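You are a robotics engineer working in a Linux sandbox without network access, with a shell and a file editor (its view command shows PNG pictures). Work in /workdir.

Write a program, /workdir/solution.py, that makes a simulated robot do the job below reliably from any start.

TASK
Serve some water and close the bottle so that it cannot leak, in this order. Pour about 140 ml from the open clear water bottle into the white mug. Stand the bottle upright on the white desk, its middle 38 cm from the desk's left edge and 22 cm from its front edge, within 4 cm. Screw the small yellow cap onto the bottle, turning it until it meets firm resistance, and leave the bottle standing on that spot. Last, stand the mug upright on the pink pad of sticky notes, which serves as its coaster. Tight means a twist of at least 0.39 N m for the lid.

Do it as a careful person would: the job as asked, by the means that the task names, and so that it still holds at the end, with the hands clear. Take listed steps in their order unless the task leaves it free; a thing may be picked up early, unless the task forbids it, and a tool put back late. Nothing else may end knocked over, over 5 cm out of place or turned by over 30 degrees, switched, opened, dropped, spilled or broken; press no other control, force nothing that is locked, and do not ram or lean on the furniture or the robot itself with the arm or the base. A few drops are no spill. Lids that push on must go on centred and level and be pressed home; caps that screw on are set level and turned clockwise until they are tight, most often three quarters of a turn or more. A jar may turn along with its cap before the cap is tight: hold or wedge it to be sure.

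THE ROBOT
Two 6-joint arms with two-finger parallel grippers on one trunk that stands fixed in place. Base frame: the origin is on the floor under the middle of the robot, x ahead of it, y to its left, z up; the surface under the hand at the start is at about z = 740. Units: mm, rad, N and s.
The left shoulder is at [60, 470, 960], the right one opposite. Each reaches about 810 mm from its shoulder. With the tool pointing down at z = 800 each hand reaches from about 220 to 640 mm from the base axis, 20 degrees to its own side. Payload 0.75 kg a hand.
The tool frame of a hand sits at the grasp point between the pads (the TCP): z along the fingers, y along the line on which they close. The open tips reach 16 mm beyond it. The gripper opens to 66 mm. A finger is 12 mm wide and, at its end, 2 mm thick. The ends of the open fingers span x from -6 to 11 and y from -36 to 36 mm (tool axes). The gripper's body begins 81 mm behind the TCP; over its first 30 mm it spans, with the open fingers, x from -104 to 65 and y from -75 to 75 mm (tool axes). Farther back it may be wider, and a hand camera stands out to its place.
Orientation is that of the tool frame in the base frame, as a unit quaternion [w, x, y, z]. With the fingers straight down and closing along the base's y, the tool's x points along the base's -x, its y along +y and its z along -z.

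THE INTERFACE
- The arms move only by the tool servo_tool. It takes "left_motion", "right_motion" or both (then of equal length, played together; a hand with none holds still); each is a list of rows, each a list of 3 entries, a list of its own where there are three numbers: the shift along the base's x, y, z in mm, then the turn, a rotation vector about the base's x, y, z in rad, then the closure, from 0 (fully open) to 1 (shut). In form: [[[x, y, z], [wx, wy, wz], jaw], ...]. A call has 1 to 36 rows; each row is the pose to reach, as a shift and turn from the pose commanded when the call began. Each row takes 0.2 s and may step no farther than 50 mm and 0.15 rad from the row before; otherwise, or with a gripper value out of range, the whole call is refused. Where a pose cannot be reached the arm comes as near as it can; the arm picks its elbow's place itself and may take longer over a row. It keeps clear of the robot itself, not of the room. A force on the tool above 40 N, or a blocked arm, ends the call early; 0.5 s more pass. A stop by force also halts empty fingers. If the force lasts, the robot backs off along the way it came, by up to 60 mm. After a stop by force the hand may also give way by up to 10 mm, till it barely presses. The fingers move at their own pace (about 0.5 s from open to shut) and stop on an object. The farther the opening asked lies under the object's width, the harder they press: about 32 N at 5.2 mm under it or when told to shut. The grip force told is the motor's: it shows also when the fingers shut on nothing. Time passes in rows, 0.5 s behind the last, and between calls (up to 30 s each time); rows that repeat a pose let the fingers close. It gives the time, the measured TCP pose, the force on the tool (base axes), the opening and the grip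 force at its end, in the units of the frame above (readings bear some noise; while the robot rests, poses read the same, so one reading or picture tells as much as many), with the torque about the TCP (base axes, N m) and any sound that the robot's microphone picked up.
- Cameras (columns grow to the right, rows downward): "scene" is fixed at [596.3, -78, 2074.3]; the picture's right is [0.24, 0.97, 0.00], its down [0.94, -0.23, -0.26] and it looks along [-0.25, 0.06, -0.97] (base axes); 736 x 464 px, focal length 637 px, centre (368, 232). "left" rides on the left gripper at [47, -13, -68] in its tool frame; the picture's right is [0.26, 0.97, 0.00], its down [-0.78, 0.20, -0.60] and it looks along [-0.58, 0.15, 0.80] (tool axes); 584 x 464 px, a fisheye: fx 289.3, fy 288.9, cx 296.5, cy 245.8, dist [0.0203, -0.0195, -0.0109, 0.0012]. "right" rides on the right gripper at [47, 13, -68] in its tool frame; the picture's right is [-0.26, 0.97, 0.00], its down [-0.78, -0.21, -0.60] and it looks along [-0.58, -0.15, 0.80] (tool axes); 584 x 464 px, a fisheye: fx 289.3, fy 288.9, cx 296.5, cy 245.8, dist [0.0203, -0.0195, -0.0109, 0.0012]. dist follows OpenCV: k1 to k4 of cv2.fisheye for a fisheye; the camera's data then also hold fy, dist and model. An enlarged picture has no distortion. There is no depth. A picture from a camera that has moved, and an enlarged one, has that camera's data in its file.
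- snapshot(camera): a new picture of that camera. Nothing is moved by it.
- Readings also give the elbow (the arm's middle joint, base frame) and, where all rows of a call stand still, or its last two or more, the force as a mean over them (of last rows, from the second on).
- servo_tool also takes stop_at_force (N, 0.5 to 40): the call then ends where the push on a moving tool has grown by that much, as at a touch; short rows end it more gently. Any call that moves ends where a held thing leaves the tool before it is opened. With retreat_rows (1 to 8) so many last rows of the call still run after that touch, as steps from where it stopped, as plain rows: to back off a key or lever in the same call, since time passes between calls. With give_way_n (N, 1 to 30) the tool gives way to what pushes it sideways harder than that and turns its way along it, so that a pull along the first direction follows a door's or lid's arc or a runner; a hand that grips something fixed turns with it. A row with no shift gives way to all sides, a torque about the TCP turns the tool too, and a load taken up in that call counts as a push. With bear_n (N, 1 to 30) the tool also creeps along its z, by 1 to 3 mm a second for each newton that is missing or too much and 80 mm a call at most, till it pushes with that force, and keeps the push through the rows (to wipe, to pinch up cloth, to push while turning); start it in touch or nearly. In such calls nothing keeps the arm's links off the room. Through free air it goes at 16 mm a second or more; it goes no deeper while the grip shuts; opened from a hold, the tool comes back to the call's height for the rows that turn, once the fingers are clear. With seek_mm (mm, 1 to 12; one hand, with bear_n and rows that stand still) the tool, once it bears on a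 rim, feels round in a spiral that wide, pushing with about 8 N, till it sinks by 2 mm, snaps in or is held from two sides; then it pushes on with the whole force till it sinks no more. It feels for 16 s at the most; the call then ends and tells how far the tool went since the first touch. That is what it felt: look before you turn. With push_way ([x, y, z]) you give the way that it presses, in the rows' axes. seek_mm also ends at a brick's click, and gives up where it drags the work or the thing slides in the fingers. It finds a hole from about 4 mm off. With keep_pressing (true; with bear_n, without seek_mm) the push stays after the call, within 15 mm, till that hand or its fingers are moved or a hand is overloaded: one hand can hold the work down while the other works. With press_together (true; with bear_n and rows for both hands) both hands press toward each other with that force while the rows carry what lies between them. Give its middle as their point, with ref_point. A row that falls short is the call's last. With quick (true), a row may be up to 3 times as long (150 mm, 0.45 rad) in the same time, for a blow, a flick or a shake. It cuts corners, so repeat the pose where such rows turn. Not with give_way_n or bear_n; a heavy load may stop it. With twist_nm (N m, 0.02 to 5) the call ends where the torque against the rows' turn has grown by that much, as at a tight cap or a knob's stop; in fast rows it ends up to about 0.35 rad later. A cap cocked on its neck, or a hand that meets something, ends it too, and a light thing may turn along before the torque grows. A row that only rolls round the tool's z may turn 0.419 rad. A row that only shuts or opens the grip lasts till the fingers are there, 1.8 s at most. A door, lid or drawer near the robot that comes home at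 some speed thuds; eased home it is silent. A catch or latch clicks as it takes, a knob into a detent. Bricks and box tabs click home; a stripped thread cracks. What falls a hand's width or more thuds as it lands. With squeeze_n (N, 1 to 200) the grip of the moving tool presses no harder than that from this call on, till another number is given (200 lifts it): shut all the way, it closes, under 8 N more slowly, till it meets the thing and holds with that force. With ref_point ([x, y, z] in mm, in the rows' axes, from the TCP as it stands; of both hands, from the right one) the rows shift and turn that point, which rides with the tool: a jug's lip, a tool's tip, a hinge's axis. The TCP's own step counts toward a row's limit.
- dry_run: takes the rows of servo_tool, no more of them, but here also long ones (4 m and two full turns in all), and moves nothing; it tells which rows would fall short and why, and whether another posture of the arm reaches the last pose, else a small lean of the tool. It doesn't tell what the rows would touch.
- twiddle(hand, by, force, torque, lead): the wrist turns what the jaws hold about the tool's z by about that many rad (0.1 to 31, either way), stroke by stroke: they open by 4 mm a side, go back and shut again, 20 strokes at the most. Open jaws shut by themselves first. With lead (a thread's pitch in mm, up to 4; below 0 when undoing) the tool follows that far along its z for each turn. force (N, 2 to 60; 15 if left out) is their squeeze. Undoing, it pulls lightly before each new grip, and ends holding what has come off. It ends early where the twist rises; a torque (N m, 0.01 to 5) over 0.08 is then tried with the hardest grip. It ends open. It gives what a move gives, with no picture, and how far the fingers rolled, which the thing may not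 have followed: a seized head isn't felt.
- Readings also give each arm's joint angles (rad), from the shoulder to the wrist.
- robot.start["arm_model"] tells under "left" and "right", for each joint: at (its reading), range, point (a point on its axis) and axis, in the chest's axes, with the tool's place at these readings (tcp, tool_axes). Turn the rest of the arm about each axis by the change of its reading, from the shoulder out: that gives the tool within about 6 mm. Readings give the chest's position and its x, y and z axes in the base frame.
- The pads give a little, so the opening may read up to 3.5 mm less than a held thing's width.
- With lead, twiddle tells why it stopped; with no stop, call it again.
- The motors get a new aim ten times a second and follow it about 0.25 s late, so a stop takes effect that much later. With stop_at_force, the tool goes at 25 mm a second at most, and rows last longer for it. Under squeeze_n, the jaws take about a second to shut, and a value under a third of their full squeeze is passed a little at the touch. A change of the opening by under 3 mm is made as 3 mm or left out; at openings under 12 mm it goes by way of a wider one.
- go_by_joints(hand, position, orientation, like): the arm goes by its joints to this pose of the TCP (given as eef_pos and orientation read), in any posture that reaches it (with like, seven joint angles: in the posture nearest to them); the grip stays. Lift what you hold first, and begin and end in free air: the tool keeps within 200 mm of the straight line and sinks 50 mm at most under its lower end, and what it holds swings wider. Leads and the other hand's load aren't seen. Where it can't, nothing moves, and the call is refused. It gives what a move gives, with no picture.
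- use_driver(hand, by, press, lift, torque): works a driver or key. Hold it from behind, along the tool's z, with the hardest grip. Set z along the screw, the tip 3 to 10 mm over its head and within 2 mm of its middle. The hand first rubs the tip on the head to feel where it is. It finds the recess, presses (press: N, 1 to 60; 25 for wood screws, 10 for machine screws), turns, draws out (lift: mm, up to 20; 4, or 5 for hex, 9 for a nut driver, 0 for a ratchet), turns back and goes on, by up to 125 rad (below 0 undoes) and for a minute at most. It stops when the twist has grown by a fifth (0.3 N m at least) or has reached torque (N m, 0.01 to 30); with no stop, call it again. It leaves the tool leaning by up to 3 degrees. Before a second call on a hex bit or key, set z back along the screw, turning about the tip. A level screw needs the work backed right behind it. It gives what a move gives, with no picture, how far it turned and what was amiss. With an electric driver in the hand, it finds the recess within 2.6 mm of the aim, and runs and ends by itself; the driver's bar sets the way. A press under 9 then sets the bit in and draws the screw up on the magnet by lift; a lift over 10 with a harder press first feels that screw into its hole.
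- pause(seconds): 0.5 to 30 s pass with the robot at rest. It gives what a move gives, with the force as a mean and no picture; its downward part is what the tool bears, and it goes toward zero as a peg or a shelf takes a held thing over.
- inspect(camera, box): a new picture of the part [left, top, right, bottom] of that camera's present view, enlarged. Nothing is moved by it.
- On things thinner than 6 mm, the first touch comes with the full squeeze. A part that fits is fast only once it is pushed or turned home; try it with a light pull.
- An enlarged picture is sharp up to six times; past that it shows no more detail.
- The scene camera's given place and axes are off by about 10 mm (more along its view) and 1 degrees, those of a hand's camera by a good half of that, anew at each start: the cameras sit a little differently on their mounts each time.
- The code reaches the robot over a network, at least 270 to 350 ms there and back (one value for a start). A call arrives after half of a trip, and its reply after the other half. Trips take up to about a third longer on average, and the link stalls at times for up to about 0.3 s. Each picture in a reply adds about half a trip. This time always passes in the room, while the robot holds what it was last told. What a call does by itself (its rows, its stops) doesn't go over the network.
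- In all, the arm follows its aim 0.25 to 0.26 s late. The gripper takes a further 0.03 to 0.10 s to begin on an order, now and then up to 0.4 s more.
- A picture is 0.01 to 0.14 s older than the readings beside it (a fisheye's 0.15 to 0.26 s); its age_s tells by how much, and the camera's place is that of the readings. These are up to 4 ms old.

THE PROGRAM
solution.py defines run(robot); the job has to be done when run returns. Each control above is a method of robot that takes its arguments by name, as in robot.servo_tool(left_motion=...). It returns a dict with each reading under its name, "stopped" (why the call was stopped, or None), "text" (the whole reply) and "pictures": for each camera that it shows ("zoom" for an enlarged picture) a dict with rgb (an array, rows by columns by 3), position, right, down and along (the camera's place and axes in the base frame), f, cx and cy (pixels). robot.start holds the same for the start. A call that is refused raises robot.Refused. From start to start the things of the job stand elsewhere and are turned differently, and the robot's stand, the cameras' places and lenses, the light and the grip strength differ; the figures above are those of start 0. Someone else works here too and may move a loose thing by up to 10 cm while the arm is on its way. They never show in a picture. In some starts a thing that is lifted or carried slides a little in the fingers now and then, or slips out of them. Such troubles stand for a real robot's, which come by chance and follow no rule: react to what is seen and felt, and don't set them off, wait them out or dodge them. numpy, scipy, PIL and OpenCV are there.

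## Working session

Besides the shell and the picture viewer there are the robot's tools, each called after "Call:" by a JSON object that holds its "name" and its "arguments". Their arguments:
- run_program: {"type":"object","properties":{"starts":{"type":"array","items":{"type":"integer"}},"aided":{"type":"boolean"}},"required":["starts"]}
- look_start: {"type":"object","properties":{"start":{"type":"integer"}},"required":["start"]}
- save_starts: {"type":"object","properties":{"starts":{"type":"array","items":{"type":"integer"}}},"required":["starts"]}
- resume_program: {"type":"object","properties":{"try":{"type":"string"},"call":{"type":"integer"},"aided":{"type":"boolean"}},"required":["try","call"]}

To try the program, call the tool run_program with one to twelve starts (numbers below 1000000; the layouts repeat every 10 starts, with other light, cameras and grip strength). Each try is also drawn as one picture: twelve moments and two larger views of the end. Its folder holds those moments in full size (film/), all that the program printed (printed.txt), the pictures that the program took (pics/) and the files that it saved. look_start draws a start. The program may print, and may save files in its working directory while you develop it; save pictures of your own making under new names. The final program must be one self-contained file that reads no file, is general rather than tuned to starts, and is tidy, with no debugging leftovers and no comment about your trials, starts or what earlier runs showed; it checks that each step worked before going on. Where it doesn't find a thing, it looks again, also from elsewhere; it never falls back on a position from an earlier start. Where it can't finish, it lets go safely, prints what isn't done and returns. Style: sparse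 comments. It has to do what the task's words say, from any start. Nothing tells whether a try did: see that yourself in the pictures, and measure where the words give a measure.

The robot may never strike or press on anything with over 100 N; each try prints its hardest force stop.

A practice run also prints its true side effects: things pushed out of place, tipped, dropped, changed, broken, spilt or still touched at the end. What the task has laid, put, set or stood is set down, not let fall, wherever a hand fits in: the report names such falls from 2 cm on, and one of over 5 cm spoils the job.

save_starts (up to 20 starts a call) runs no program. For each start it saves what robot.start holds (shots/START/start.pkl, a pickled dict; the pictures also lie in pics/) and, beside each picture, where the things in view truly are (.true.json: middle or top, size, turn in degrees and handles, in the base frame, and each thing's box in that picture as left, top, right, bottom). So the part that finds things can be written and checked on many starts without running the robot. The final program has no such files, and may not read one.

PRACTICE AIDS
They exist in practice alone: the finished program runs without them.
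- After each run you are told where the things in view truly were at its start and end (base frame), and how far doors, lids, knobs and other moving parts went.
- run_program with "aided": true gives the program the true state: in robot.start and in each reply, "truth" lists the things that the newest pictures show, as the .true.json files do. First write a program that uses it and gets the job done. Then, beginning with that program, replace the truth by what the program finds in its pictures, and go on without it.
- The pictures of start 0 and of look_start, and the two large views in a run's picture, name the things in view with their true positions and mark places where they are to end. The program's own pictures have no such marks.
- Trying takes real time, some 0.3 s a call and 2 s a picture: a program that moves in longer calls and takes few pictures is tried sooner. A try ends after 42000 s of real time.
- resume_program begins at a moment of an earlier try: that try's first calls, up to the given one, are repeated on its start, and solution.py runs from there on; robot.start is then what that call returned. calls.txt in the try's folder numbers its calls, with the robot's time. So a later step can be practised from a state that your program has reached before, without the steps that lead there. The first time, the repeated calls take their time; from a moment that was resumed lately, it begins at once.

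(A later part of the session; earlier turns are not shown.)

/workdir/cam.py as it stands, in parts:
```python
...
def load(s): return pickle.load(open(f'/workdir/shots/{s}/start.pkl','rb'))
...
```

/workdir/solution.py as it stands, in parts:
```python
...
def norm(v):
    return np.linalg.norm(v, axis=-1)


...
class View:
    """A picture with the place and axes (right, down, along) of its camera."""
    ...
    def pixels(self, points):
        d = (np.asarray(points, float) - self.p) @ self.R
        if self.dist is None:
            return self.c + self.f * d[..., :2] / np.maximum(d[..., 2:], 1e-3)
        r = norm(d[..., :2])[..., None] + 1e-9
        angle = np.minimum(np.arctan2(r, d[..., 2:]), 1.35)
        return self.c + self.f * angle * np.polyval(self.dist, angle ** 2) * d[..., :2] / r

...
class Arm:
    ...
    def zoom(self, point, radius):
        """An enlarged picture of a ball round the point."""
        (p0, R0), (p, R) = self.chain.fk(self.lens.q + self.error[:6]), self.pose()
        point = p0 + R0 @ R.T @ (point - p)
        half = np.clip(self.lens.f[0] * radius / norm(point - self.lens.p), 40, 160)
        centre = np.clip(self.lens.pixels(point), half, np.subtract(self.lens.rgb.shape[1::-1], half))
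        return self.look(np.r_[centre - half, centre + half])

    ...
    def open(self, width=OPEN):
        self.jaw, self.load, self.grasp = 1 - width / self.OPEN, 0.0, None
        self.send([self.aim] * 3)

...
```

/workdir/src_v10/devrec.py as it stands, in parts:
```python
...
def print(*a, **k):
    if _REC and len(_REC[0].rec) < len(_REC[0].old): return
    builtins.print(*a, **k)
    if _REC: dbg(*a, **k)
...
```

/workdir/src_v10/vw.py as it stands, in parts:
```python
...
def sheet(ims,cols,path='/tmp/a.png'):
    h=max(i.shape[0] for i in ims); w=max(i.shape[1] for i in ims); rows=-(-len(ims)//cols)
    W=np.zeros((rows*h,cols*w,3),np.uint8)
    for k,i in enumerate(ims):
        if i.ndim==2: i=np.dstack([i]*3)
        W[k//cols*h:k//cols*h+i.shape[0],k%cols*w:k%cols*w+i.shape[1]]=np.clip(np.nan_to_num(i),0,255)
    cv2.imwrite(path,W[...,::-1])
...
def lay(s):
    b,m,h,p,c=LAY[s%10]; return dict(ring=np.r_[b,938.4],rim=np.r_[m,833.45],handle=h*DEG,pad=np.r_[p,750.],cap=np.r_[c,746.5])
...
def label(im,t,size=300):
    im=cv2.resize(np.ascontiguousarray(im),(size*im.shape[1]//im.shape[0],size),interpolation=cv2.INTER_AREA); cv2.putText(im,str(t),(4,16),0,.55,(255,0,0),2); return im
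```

Call:
{"name": "run_program", "arguments": {"starts": [3310,58021,774102,9463,20554,615845,4736,88127,350918,17209]}}

```text
start 3310: the program ran to its end; ended at 450 s after 228 calls; force stops 0; side effects: none; picture: runs/049_start3310/film.png
truly, at the start (base frame, mm): water bottle middle [574.0, -49.0, 846.0], turned 119.0 degrees; mug middle [430.0, 32.0, 787.0], turned -179.0 degrees; white desk top top [580.0, -550.0, 740.0], turned -90.0 degrees; sticky notes middle [283.0, 219.0, 745.0], turned 142.0 degrees; wax heater lid middle [346.0, -294.0, 847.0], turned -90.0 degrees; wax heater middle [346.0, -294.0, 783.0], turned -90.0 degrees; lid middle [300.0, -140.0, 746.0], turned -90.0 degrees; heater dial middle [312.0, -382.0, 786.0], turned to 0.0 degrees (shut 0.0, open 240.0); wax heater cord middle [431.0, -308.0, 747.0]; wax heater plug middle [507.0, -297.0, 760.0], turned -72.0 degrees; mouse middle [608.0, -226.0, 761.0], turned -82.0 degrees; round mouse mat middle [575.0, -273.0, 741.0], turned -90.0 degrees; mouse cord middle [630.0, -186.0, 752.0]; silver striped mouse middle [615.0, -303.0, 761.0], turned -76.0 degrees
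truly, at the end (base frame, mm): water bottle middle [420.0, -79.0, 846.0], turned 118.0 degrees; mug middle [281.0, 210.0, 797.0], turned -122.0 degrees; white desk top top [580.0, -550.0, 740.0], turned -90.0 degrees; sticky notes middle [283.0, 219.0, 745.0], turned 142.0 degrees; wax heater lid middle [346.0, -294.0, 847.0], turned -90.0 degrees; heater dial middle [312.0, -382.0, 786.0], turned to 0.0 degrees (shut 0.0, open 240.0); wax heater middle [346.0, -294.0, 783.0], turned -90.0 degrees; lid middle [420.0, -79.0, 950.0], turned 153.0 degrees; wax heater cord middle [431.0, -308.0, 747.0]; bag of terminals middle [397.0, -636.0, 787.0], turned -90.0 degrees; wax heater plug middle [507.0, -297.0, 760.0], turned -72.0 degrees
truly, parts that move: heater dial turns from 0 (shut) to 240 (open) degrees: 0 at the start, 0 to 0 on the way, 0 at the end; carton flap turns from 0 (shut) to 170 (open) degrees: 26.9 at the start, 26.9 to 26.9 on the way, 26.9 at the end
The mug holds about 135 ml.
The cap resists with 0.61 N m after 260 degrees.
Done.

start 58021: the program ran to its end; ended at 445 s after 222 calls; force stops 0; side effects: none; picture: runs/049_start58021/film.png
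truly, at the start (base frame, mm): water bottle middle [468.0, -136.0, 846.0], turned -86.0 degrees; mug middle [375.0, 53.0, 787.0], turned -170.0 degrees; white desk top top [580.0, -550.0, 740.0], turned -90.0 degrees; sticky notes middle [305.0, 196.0, 745.0], turned 42.0 degrees; wax heater lid middle [346.0, -294.0, 847.0], turned -90.0 degrees; wax heater middle [346.0, -294.0, 783.0], turned -90.0 degrees; lid middle [300.0, -140.0, 746.0], turned -90.0 degrees; heater dial middle [312.0, -382.0, 786.0], turned to 0.0 degrees (shut 0.0, open 240.0); wax heater cord middle [431.0, -308.0, 747.0]; wax heater plug middle [506.0, -297.0, 760.0], turned -72.0 degrees
truly, at the end (base frame, mm): water bottle middle [417.0, -85.0, 846.0], turned -61.0 degrees; mug middle [293.0, 189.0, 797.0], turned -148.0 degrees; white desk top top [580.0, -550.0, 740.0], turned -90.0 degrees; sticky notes middle [305.0, 196.0, 745.0], turned 42.0 degrees; wax heater lid middle [346.0, -294.0, 847.0], turned -90.0 degrees; heater dial middle [312.0, -382.0, 786.0], turned to 0.0 degrees (shut 0.0, open 240.0); wax heater middle [346.0, -294.0, 783.0], turned -90.0 degrees; lid middle [417.0, -85.0, 950.0], turned 137.0 degrees; bag of terminals middle [397.0, -636.0, 787.0], turned -90.0 degrees; wax heater cord middle [431.0, -308.0, 747.0]; wax heater plug middle [506.0, -297.0, 760.0], turned -72.0 degrees
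truly, parts that move: heater dial turns from 0 (shut) to 240 (open) degrees: 0 at the start, 0 to 0 on the way, 0 at the end; carton flap turns from 0 (shut) to 170 (open) degrees: 26.9 at the start, 26.9 to 26.9 on the way, 26.9 at the end
The mug holds about 142 ml.
The cap resists with 0.57 N m after 262 degrees.
Done.

start 774102: the program ran to its end; ended at 490 s after 251 calls; force stops 0; side effects: none; picture: runs/049_start774102/film.png
truly, at the start (base frame, mm): water bottle middle [581.0, -142.0, 846.0], turned 95.0 degrees; mug middle [359.0, -26.0, 787.0], turned 159.0 degrees; white desk top top [580.0, -600.0, 740.0], turned -90.0 degrees; sticky notes middle [398.0, 156.0, 745.0], turned 32.0 degrees; wax heater lid middle [346.0, -344.0, 847.0], turned -90.0 degrees; wax heater middle [346.0, -344.0, 783.0], turned -90.0 degrees; lid middle [300.0, -190.0, 746.0], turned -90.0 degrees; heater dial middle [312.0, -432.0, 786.0], turned to 0.0 degrees (shut 0.0, open 240.0); wax heater cord middle [431.0, -358.0, 747.0]; wax heater plug middle [507.0, -347.0, 760.0], turned -72.0 degrees; mouse middle [608.0, -276.0, 761.0], turned -82.0 degrees; round mouse mat middle [575.0, -323.0, 741.0], turned -90.0 degrees; mouse cord middle [630.0, -236.0, 752.0]; silver striped mouse middle [615.0, -353.0, 761.0], turned -76.0 degrees
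truly, at the end (base frame, mm): water bottle middle [421.0, -122.0, 846.0], turned 68.0 degrees; mug middle [387.0, 166.0, 797.0], turned 147.0 degrees; white desk top top [580.0, -600.0, 740.0], turned -90.0 degrees; sticky notes middle [398.0, 156.0, 745.0], turned 32.0 degrees; wax heater lid middle [346.0, -344.0, 847.0], turned -90.0 degrees; heater dial middle [312.0, -432.0, 786.0], turned to 0.0 degrees (shut 0.0, open 240.0); lid middle [421.0, -122.0, 950.0], turned 135.0 degrees; wax heater middle [346.0, -344.0, 783.0], turned -90.0 degrees; wax heater cord middle [431.0, -358.0, 747.0]; wax heater plug middle [507.0, -347.0, 760.0], turned -72.0 degrees; bag of terminals middle [397.0, -686.0, 787.0], turned -90.0 degrees
truly, parts that move: heater dial turns from 0 (shut) to 240 (open) degrees: 0 at the start, 0 to 0 on the way, 0 at the end; carton flap turns from 0 (shut) to 170 (open) degrees: 26.9 at the start, 26.9 to 26.9 on the way, 26.9 at the end
The mug holds about 142 ml.
The cap resists with 0.66 N m after 268 degrees.
Done.

start 9463: the program ran to its end; ended at 425 s after 217 calls; force stops 0; side effects: none; picture: runs/049_start9463/film.png
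truly, at the start (base frame, mm): water bottle middle [596.0, -137.0, 846.0], turned -10.0 degrees; mug middle [346.0, 20.0, 787.0], turned -109.0 degrees; white desk top top [580.0, -600.0, 740.0], turned -90.0 degrees; sticky notes middle [448.0, 153.0, 745.0], turned 92.0 degrees; wax heater lid middle [346.0, -344.0, 847.0], turned -90.0 degrees; wax heater middle [346.0, -344.0, 783.0], turned -90.0 degrees; lid middle [300.0, -190.0, 746.0], turned -90.0 degrees; wax heater cord middle [431.0, -358.0, 747.0]; heater dial middle [312.0, -432.0, 786.0], turned to 0.0 degrees (shut 0.0, open 240.0); wax heater plug middle [506.0, -347.0, 760.0], turned -72.0 degrees; mouse middle [608.0, -276.0, 761.0], turned -82.0 degrees; round mouse mat middle [575.0, -323.0, 741.0], turned -90.0 degrees; mouse cord middle [630.0, -236.0, 752.0]; silver striped mouse middle [615.0, -353.0, 761.0], turned -76.0 degrees
truly, at the end (base frame, mm): water bottle middle [434.0, -129.0, 846.0], turned 0.0 degrees; mug middle [446.0, 141.0, 797.0], turned -47.0 degrees; white desk top top [580.0, -600.0, 740.0], turned -90.0 degrees; sticky notes middle [448.0, 153.0, 745.0], turned 92.0 degrees; wax heater lid middle [346.0, -344.0, 847.0], turned -90.0 degrees; heater dial middle [312.0, -432.0, 786.0], turned to 0.0 degrees (shut 0.0, open 240.0); lid middle [434.0, -129.0, 950.0], turned 146.0 degrees; wax heater middle [346.0, -344.0, 783.0], turned -90.0 degrees; wax heater cord middle [431.0, -358.0, 747.0]; wax heater plug middle [506.0, -347.0, 760.0], turned -72.0 degrees; bag of terminals middle [397.0, -686.0, 787.0], turned -90.0 degrees
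truly, parts that move: heater dial turns from 0 (shut) to 240 (open) degrees: 0 at the start, 0 to 0 on the way, 0 at the end; carton flap turns from 0 (shut) to 170 (open) degrees: 26.9 at the start, 26.9 to 26.9 on the way, 26.9 at the end
The mug holds about 140 ml.
The cap resists with 0.60 N m after 262 degrees.
Done.

start 20554: the program ran to its end; ended at 426 s after 230 calls; force stops 0; side effects: none; picture: runs/049_start20554/film.png
truly, at the start (base frame, mm): water bottle middle [606.0, -20.0, 846.0], turned 177.0 degrees; mug middle [388.0, 100.0, 787.0], turned -126.0 degrees; white desk top top [580.0, -500.0, 740.0], turned -90.0 degrees; sticky notes middle [330.0, 268.0, 745.0], turned 102.0 degrees; wax heater lid middle [346.0, -244.0, 847.0], turned -90.0 degrees; lid middle [300.0, -90.0, 746.0], turned -90.0 degrees; wax heater middle [346.0, -244.0, 783.0], turned -90.0 degrees; heater dial middle [312.0, -332.0, 786.0], turned to 0.0 degrees (shut 0.0, open 240.0); wax heater cord middle [431.0, -258.0, 747.0]
truly, at the end (base frame, mm): water bottle middle [412.0, -47.0, 846.0], turned 171.0 degrees; mug middle [322.0, 262.0, 797.0], turned -131.0 degrees; white desk top top [580.0, -500.0, 740.0], turned -90.0 degrees; sticky notes middle [330.0, 268.0, 745.0], turned 102.0 degrees; wax heater lid middle [346.0, -244.0, 847.0], turned -90.0 degrees; heater dial middle [312.0, -332.0, 786.0], turned to 0.0 degrees (shut 0.0, open 240.0); bag of terminals middle [397.0, -586.0, 787.0], turned -90.0 degrees; wax heater middle [346.0, -244.0, 783.0], turned -90.0 degrees; lid middle [412.0, -47.0, 950.0], turned 135.0 degrees; wax heater cord middle [431.0, -258.0, 747.0]; wax heater plug middle [507.0, -247.0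, 760.0], turned -72.0 degrees
truly, parts that move: heater dial turns from 0 (shut) to 240 (open) degrees: 0 at the start, 0 to 0 on the way, 0 at the end; carton flap turns from 0 (shut) to 170 (open) degrees: 26.9 at the start, 26.9 to 26.9 on the way, 26.9 at the end
The mug holds about 144 ml.
The cap resists with 0.65 N m after 277 degrees.
Done.

start 615845: the program ran to its end; ended at 484 s after 244 calls; force stops 0; side effects: none; picture: runs/049_start615845/film.png
truly, at the start (base frame, mm): water bottle middle [582.0, -73.0, 846.0], turned -170.0 degrees; mug middle [396.0, 21.0, 787.0], turned -11.0 degrees; white desk top top [580.0, -550.0, 740.0], turned -90.0 degrees; sticky notes middle [416.0, 201.0, 745.0], turned -176.0 degrees; wax heater lid middle [346.0, -294.0, 847.0], turned -90.0 degrees; lid middle [300.0, -140.0, 746.0], turned -90.0 degrees; wax heater middle [346.0, -294.0, 783.0], turned -90.0 degrees; heater dial middle [312.0, -382.0, 786.0], turned to 0.0 degrees (shut 0.0, open 240.0); wax heater cord middle [431.0, -308.0, 747.0]; wax heater plug middle [507.0, -297.0, 760.0], turned -72.0 degrees; mouse middle [608.0, -226.0, 761.0], turned -82.0 degrees; round mouse mat middle [575.0, -273.0, 741.0], turned -90.0 degrees; mouse cord middle [630.0, -186.0, 752.0]
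truly, at the end (base frame, mm): water bottle middle [414.0, -83.0, 846.0], turned -169.0 degrees; mug middle [427.0, 202.0, 797.0], turned -3.0 degrees; white desk top top [580.0, -550.0, 740.0], turned -90.0 degrees; sticky notes middle [416.0, 201.0, 745.0], turned -176.0 degrees; wax heater lid middle [346.0, -294.0, 847.0], turned -90.0 degrees; heater dial middle [312.0, -382.0, 786.0], turned to 0.0 degrees (shut 0.0, open 240.0); wax heater middle [346.0, -294.0, 783.0], turned -90.0 degrees; lid middle [414.0, -83.0, 950.0], turned 137.0 degrees; bag of terminals middle [397.0, -636.0, 787.0], turned -90.0 degrees; wax heater cord middle [431.0, -308.0, 747.0]; wax heater plug middle [507.0, -297.0, 760.0], turned -72.0 degrees
truly, parts that move: heater dial turns from 0 (shut) to 240 (open) degrees: 0 at the start, 0 to 0 on the way, 0 at the end; carton flap turns from 0 (shut) to 170 (open) degrees: 26.9 at the start, 26.9 to 26.9 on the way, 26.9 at the end
Trouble while pouring: stopped in row 7 (right hand): the held thing left the tool; the commanded pose is now the measured one
The mug holds about 140 ml.
The cap resists with 0.62 N m after 273 degrees.
Done.

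start 4736: the program ran to its end; ended at 425 s after 228 calls; force stops 0; side effects: none; picture: runs/049_start4736/film.png
truly, at the start (base frame, mm): water bottle middle [503.0, -165.0, 846.0], turned -2.0 degrees; mug middle [284.0, -34.0, 787.0], turned 166.0 degrees; white desk top top [580.0, -600.0, 740.0], turned -90.0 degrees; sticky notes middle [337.0, 152.0, 745.0], turned -45.0 degrees; wax heater lid middle [346.0, -344.0, 847.0], turned -90.0 degrees; wax heater middle [346.0, -344.0, 783.0], turned -90.0 degrees; lid middle [300.0, -190.0, 746.0], turned -90.0 degrees; heater dial middle [312.0, -432.0, 786.0], turned to 0.0 degrees (shut 0.0, open 240.0); wax heater cord middle [431.0, -358.0, 747.0]; wax heater plug middle [507.0, -347.0, 760.0], turned -72.0 degrees; mouse middle [608.0, -276.0, 761.0], turned -82.0 degrees; round mouse mat middle [575.0, -323.0, 741.0], turned -90.0 degrees; mouse cord middle [630.0, -236.0, 752.0]; silver striped mouse middle [615.0, -353.0, 761.0], turned -76.0 degrees
truly, at the end (base frame, mm): water bottle middle [430.0, -131.0, 846.0], turned 18.0 degrees; mug middle [344.0, 146.0, 797.0], turned -76.0 degrees; sticky notes middle [337.0, 152.0, 745.0], turned -45.0 degrees; wax heater lid middle [346.0, -344.0, 847.0], turned -90.0 degrees; heater dial middle [312.0, -432.0, 786.0], turned to 0.0 degrees (shut 0.0, open 240.0); lid middle [430.0, -131.0, 950.0], turned 140.0 degrees; wax heater middle [346.0, -344.0, 783.0], turned -90.0 degrees; wax heater cord middle [431.0, -358.0, 747.0]; wax heater plug middle [507.0, -347.0, 760.0], turned -72.0 degrees; bag of terminals middle [397.0, -686.0, 787.0], turned -90.0 degrees
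truly, parts that move: heater dial turns from 0 (shut) to 240 (open) degrees: 0 at the start, 0 to 0 on the way, 0 at the end; carton flap turns from 0 (shut) to 170 (open) degrees: 26.9 at the start, 26.9 to 26.9 on the way, 26.9 at the end
The mug holds about 138 ml.
The cap resists with 0.61 N m after 266 degrees.
Done.

start 88127: the program ran to its end; ended at 428 s after 230 calls; force stops 0; side effects: none; picture: runs/049_start88127/film.png
truly, at the start (base frame, mm): water bottle middle [561.0, -19.0, 846.0], turned 86.0 degrees; mug middle [332.0, 101.0, 787.0], turned -97.0 degrees; sticky notes middle [498.0, 224.0, 745.0], turned -134.0 degrees; wax heater lid middle [346.0, -294.0, 847.0], turned -90.0 degrees; lid middle [300.0, -140.0, 746.0], turned -90.0 degrees; wax heater middle [346.0, -294.0, 783.0], turned -90.0 degrees; heater dial middle [312.0, -382.0, 786.0], turned to 0.0 degrees (shut 0.0, open 240.0); wax heater cord middle [431.0, -308.0, 747.0]; wax heater plug middle [506.0, -297.0, 760.0], turned -72.0 degrees
truly, at the end (base frame, mm): water bottle middle [414.0, -83.0, 846.0], turned 52.0 degrees; mug middle [491.0, 216.0, 797.0], turned -120.0 degrees; white desk top top [580.0, -550.0, 740.0], turned -90.0 degrees; sticky notes middle [498.0, 224.0, 745.0], turned -134.0 degrees; wax heater lid middle [346.0, -294.0, 847.0], turned -90.0 degrees; heater dial middle [312.0, -382.0, 786.0], turned to 0.0 degrees (shut 0.0, open 240.0); wax heater middle [346.0, -294.0, 783.0], turned -90.0 degrees; lid middle [414.0, -83.0, 950.0], turned 147.0 degrees; bag of terminals middle [397.0, -636.0, 787.0], turned -90.0 degrees; wax heater cord middle [431.0, -308.0, 747.0]; wax heater plug middle [506.0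, -297.0, 760.0], turned -72.0 degrees
truly, parts that move: heater dial turns from 0 (shut) to 240 (open) degrees: 0 at the start, 0 to 0 on the way, 0 at the end; carton flap turns from 0 (shut) to 170 (open) degrees: 26.9 at the start, 26.9 to 26.9 on the way, 26.9 at the end
The mug holds about 140 ml.
The cap resists with 0.62 N m after 261 degrees.
Done.

start 350918: the program ran to its end; ended at 454 s after 246 calls; force stops 0; side effects: none; picture: runs/049_start350918/film.png
truly, at the start (base frame, mm): water bottle middle [611.0, -23.0, 846.0], turned 84.0 degrees; mug middle [368.0, 129.0, 787.0], turned -1.0 degrees; sticky notes middle [452.0, 261.0, 745.0], turned -134.0 degrees; wax heater lid middle [396.0, -244.0, 847.0], turned -90.0 degrees; wax heater middle [396.0, -244.0, 783.0], turned -90.0 degrees; lid middle [350.0, -90.0, 746.0], turned -90.0 degrees; heater dial middle [362.0, -332.0, 786.0], turned to 0.0 degrees (shut 0.0, open 240.0); wax heater cord middle [481.0, -258.0, 747.0]; wax heater plug middle [557.0, -247.0, 760.0], turned -72.0 degrees; round mouse mat middle [625.0, -223.0, 741.0], turned -90.0 degrees; mouse middle [658.0, -176.0, 761.0], turned -82.0 degrees
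truly, at the end (base frame, mm): water bottle middle [445.0, -42.0, 846.0], turned 50.0 degrees; mug middle [462.0, 264.0, 797.0], turned 3.0 degrees; white desk top top [630.0, -500.0, 740.0], turned -90.0 degrees; sticky notes middle [452.0, 261.0, 745.0], turned -133.0 degrees; wax heater lid middle [396.0, -244.0, 847.0], turned -90.0 degrees; heater dial middle [362.0, -332.0, 786.0], turned to 0.0 degrees (shut 0.0, open 240.0); bag of terminals middle [447.0, -586.0, 787.0], turned -90.0 degrees; wax heater middle [396.0, -244.0, 783.0], turned -90.0 degrees; lid middle [445.0, -42.0, 950.0], turned 96.0 degrees; wax heater cord middle [481.0, -258.0, 747.0]
truly, parts that move: heater dial turns from 0 (shut) to 240 (open) degrees: 0 at the start, 0 to 0 on the way, 0 at the end; carton flap turns from 0 (shut) to 170 (open) degrees: 26.9 at the start, 26.9 to 26.9 on the way, 26.9 at the end
The mug holds about 142 ml.
The cap resists with 0.63 N m after 293 degrees.
Done.

start 17209: the program ran to its end; ended at 465 s after 250 calls; force stops 0; side effects: none; picture: runs/049_start17209/film.png
truly, at the start (base frame, mm): water bottle middle [624.0, -82.0, 846.0], turned -151.0 degrees; mug middle [553.0, 161.0, 787.0], turned 31.0 degrees; white desk top top [630.0, -550.0, 740.0], turned -90.0 degrees; sticky notes middle [367.0, 155.0, 745.0], turned -21.0 degrees; wax heater lid middle [396.0, -294.0, 847.0], turned -90.0 degrees; lid middle [350.0, -140.0, 746.0], turned -90.0 degrees; wax heater middle [396.0, -294.0, 783.0], turned -90.0 degrees; heater dial middle [362.0, -382.0, 786.0], turned to 0.0 degrees (shut 0.0, open 240.0)
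truly, at the end (base frame, mm): water bottle middle [457.0, -96.0, 846.0], turned -165.0 degrees; mug middle [373.0, 170.0, 797.0], turned 47.0 degrees; white desk top top [630.0, -550.0, 740.0], turned -90.0 degrees; sticky notes middle [367.0, 155.0, 745.0], turned -21.0 degrees; wax heater lid middle [396.0, -294.0, 847.0], turned -90.0 degrees; heater dial middle [362.0, -382.0, 786.0], turned to 0.0 degrees (shut 0.0, open 240.0); wax heater middle [396.0, -294.0, 783.0], turned -90.0 degrees; lid middle [457.0, -96.0, 950.0], turned 143.0 degrees; bag of terminals middle [447.0, -636.0, 787.0], turned -90.0 degrees; wax heater cord middle [481.0, -308.0, 747.0]
truly, parts that move: heater dial turns from 0 (shut) to 240 (open) degrees: 0 at the start, 0 to 0 on the way, 0 at the end; carton flap turns from 0 (shut) to 170 (open) degrees: 26.9 at the start, 26.9 to 26.9 on the way, 26.9 at the end
The mug holds about 140 ml.
The cap resists with 0.60 N m after 264 degrees.
Done.
```

View /workdir/runs/049_start615845/film.png

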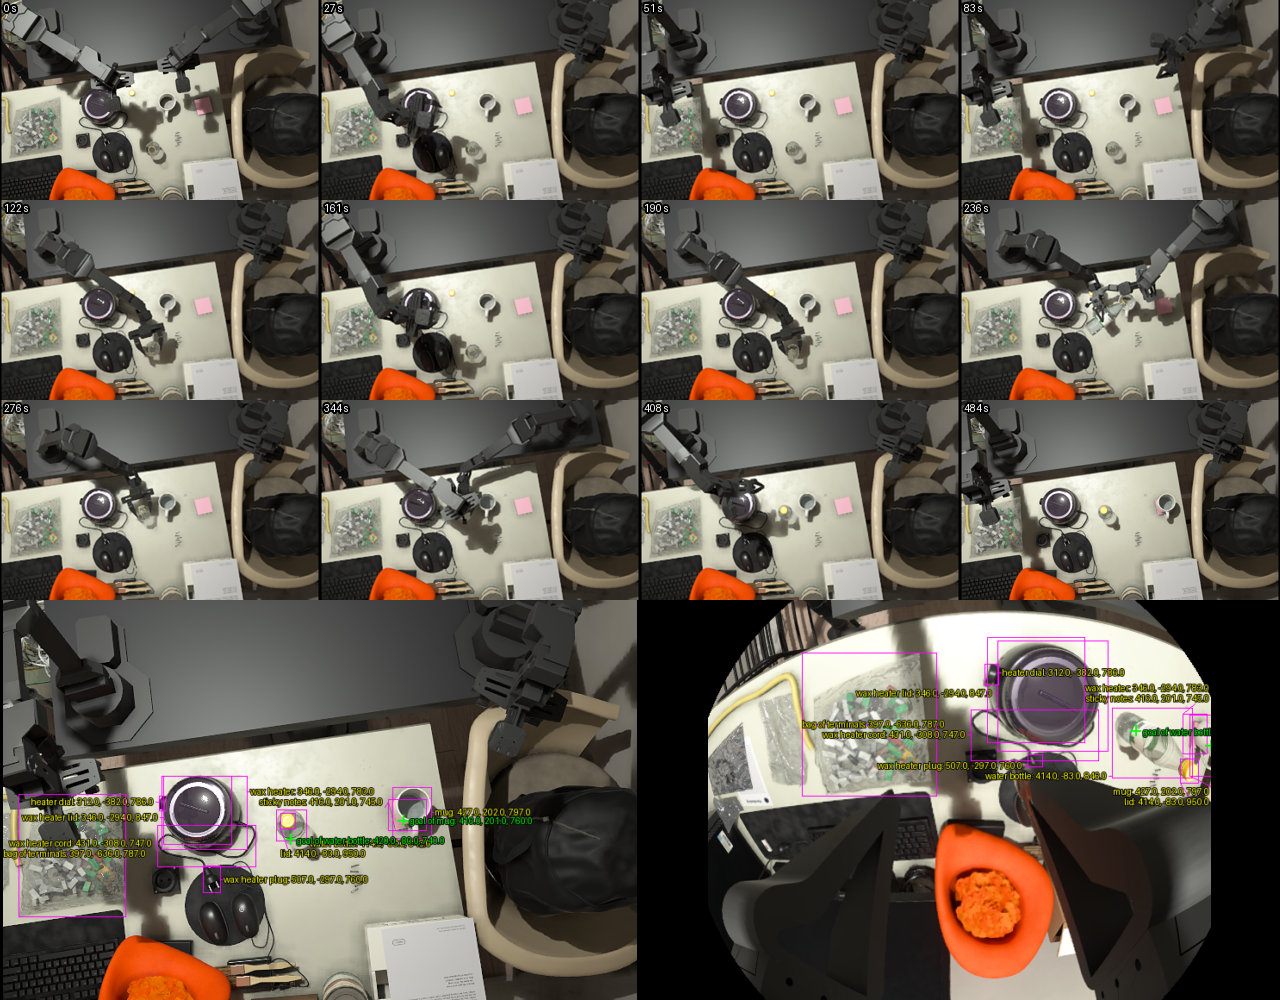

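```bash
cd /workdir/runs/049_start615845; ls; ls pics | grep png | tr '\n' ' '; grep -n -i -B8 -A6 'left the tool' calls.txt | cut -c1-260; sed -n 68,90p calls.txt | cut -c1-200
```

```text
calls.txt
film
film.png
pics
printed.txt
solution.py
000_left.png 000_right.png 000_scene.png 008_right.png 010_right.png 013_right.png 015_right.png 018_right.png 020_right.png 023_right.png 025_right.png 028_right.png 032_left.png 035_left.png 037_left.png 040_left.png 042_left.png 045_left.png 047_left.png 050_left.png 052_left.png 057_zoom.png 059_zoom.png 078_right.png 081_right.png 083_right.png 087_zoom.png 089_zoom.png 100_zoom.png 103_zoom.png 104_zoom.png 108_zoom.png 110_zoom.png 112_zoom.png 115_zoom.png 117_zoom.png 119_zoom.png 121_zoom.png 123_zoom.png 125_zoom.png 127_zoom.png 130_zoom.png 132_zoom.png 134_zoom.png 136_zoom.png 138_zoom.png 140_zoom.png 142_zoom.png 144_zoom.png 147_zoom.png 149_zoom.png 151_zoom.png 153_zoom.png 155_zoom.png 157_zoom.png 159_zoom.png 162_zoom.png 165_zoom.png 183_zoom.png 186_zoom.png 188_zoom.png 194_zoom.png 198_zoom.png 200_zoom.png 210_zoom.png 236_right.png 238_right.png 241_right.png 244_zoom.png 246_zoom.png 257_zoom.png 269_zoom.png 270_left.png 276_right.png 278_right.png 281_right.png 68 175.3 s inspect
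69 177.8 s servo_tool
70 178.1 s inspect
71 180.4 s servo_tool
72 181.7 s servo_tool
73 182.9 s servo_tool
74 185.8 s servo_tool
75 188.4 s servo_tool
76 190.1 s servo_tool
77 195.1 s servo_tool
78 198.3 s servo_tool
79 198.6 s inspect
80 201.3 s servo_tool
81 201.6 s inspect
82 202.1 s inspect
83 205.4 s servo_tool
84 206.6 s servo_tool
85 207.7 s servo_tool
86 208.0 s inspect
87 209.2 s servo_tool
88 209.6 s inspect
89 210.8 s servo_tool
90 211.2 s inspect
```

```bash
cd /workdir; cat > /tmp/e1.py <<'E'
import sys,glob; sys.path.insert(0,'/workdir/src')
from vw import *
E={3310:((420,-79),(281,210)),58021:((417,-85),(293,189)),774102:((421,-122),(387,166)),9463:((434,-129),(446,141)),20554:((412,-47),(322,262)),615845:((414,-83),(427,202)),4736:((430,-131),(344,146)),88127:((414,-83),(491,216)),350918:((445,-42),(462,264)),17209:((457,-96),(373,170))}
a,b=[],[]
for s,(bo,mu) in E.items():
    T=lay(s); print(s,'bottle off',round(norm(T['cap'][:2]+[120,60]-bo)),'mug box off pad',round(norm(T['pad'][:2]-mu)))
    z=sorted(glob.glob(f'runs/049_start{s}/pics/*zoom.png'))[-1]; a.append(label(cv2.imread(z)[...,::-1],s,280))
    f=sorted(glob.glob(f'runs/049_start{s}/pics/*right.png'))[-1]; j=json.load(open(f[:-3]+'json')); j['rgb']=cv2.imread(f)[...,::-1].copy(); v=View(j)
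    x,y=np.clip(v.pixels(np.r_[bo,900]),110,[474,354]).astype(int); b.append(label(v.rgb[y-110:y+110,x-110:x+110],s,280))
sheet(a+b,5)
E
python3 /tmp/e1.py; md5sum solution.py runs/049_start3310/solution.py; grep -n '#' solution.py | cut -c1-170
```

```text
3310 bottle off 1 mug box off pad 9
58021 bottle off 6 mug box off pad 14
774102 bottle off 8 mug box off pad 15
9463 bottle off 14 mug box off pad 12
20554 bottle off 19 mug box off pad 10
615845 bottle off 7 mug box off pad 11
4736 bottle off 10 mug box off pad 9
88127 bottle off 7 mug box off pad 11
350918 bottle off 28 mug box off pad 10
17209 bottle off 21 mug box off pad 16
8024f0ec707d5286a482036176e31ba8  solution.py
8024f0ec707d5286a482036176e31ba8  runs/049_start3310/solution.py
21:# ---------------------------------------------------------------- geometry (all of it takes stacks)
172:# ---------------------------------------------------------------- room and arms
174:AMPLE = 35.0  # mm of clearance beyond which more is no better
182:    # Top and radius of each cylinder, from the thing's place: that of its ring, its rim or its middle.
215:    # The TCP's places for two looks on the way: how far back and how high for the first, how high for the second.
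244:    # Balls (x, y, z, radius) round a finger and the hand in tool axes, and along the forearm.
250:    # How far each joint sags per N m, and the half width of its friction band.
254:    STRIDE = np.array([0.06, 0.06, 0.07, 0.12, 0.12, 0.13])  # rad a row
260:        self.error = np.zeros(12)  # joint offsets, then the camera's turn and shift on its mount
262:        self.aim, self.adrift = self.told(), True  # the pose last commanded, and whether it is only a guess
284:    # -- camera
314:    # -- planning
342:            # Near a straight elbow, the friction under a load reads as a force that may stop the arm.
351:    # -- moving
492:# ---------------------------------------------------------------- calibration
494:# Places (mm) and azimuth, pitch and roll (degrees) from which the hands survey the desk, and where they wait.
566:# ---------------------------------------------------------------- seeing
677:# Each with the height of its middle when it stands on the desk, and the score from which it counts as seen.
678:RING = Round(yellowness, 15.5, 4.6, 198.4, 0.25)  # the yellow ring under the bottle's thread
680:CAPPED = Round(yellowness, 15.3, 18.5, 198.4, 0.35, above=7.3)  # that ring and the cap on top of it
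775:# ---------------------------------------------------------------- the job
777:WANTED = 140.0  # ml
779:TIGHT = 0.47  # N m: the 0.39 asked for and the wrist's own friction
780:SEATED = 14.6  # from the ring's middle to that of a cap that is set on, and to the lip
784:# The squeeze, the least and the most opening that mean a hold, and the weight in kg.
836:    # -- looking
913:        # An outline right where it is expected needn't be as clear.
922:    # -- taking, carrying and setting down
1072:    # -- the mug
1125:    # -- pouring
1275:    # -- the cap
1387:        # One picture tells depth poorly, and the neck hides the far half of the ring.
1470:                # The bottle may begin to turn along before the twist has its full reserve.
1506:    # -- finishing
```

View /tmp/a.png

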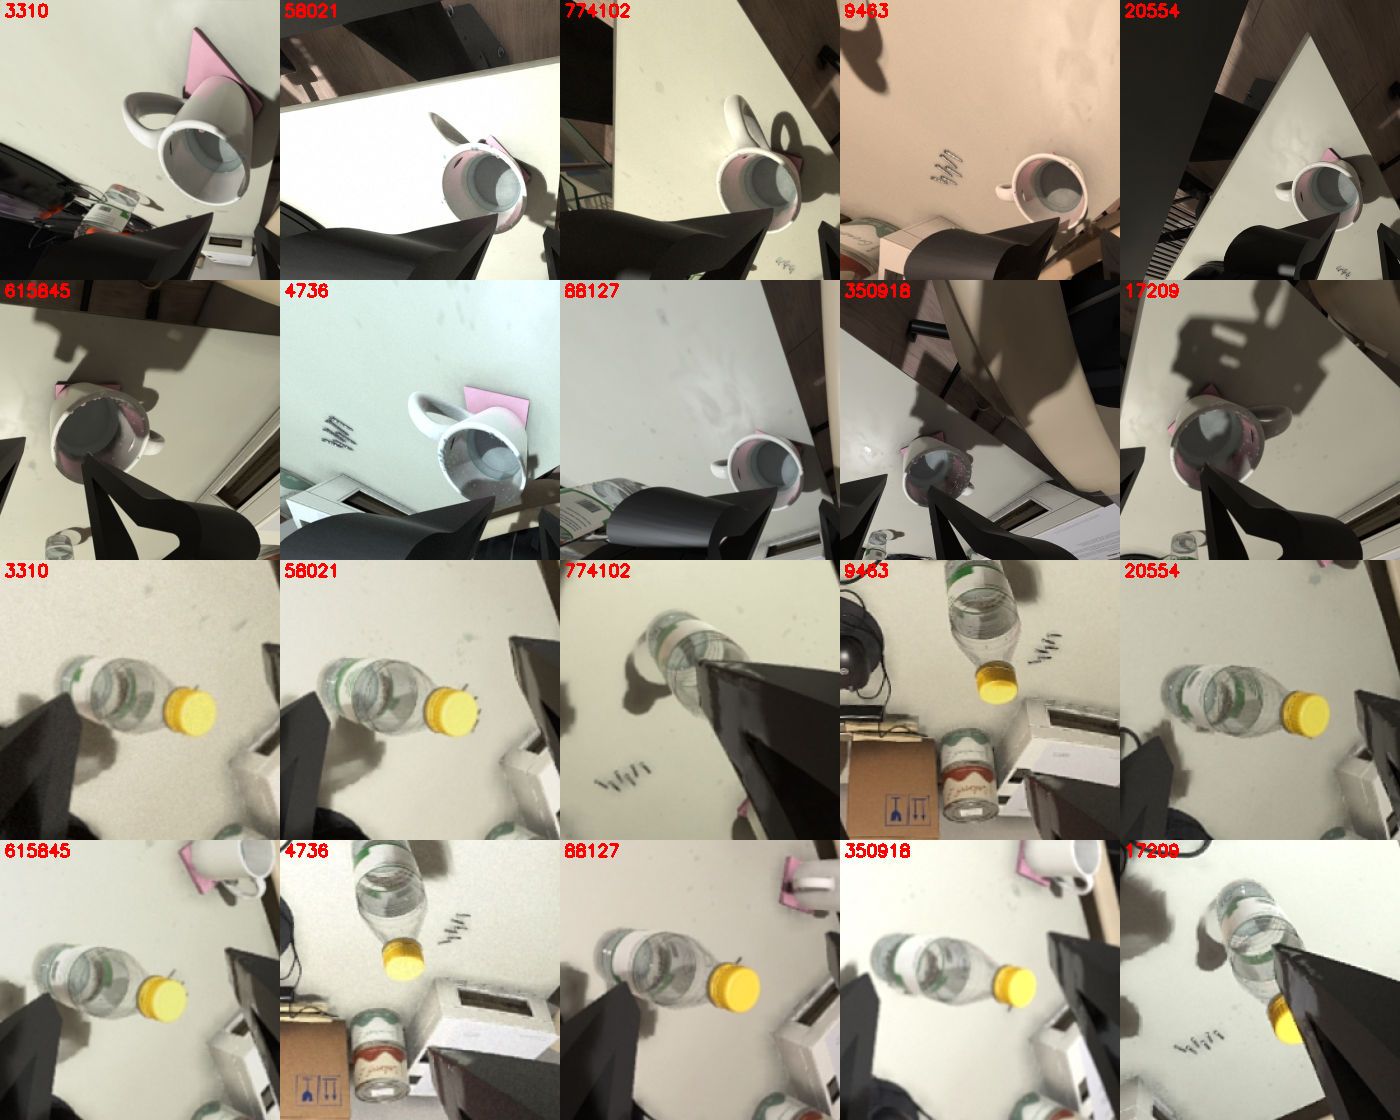

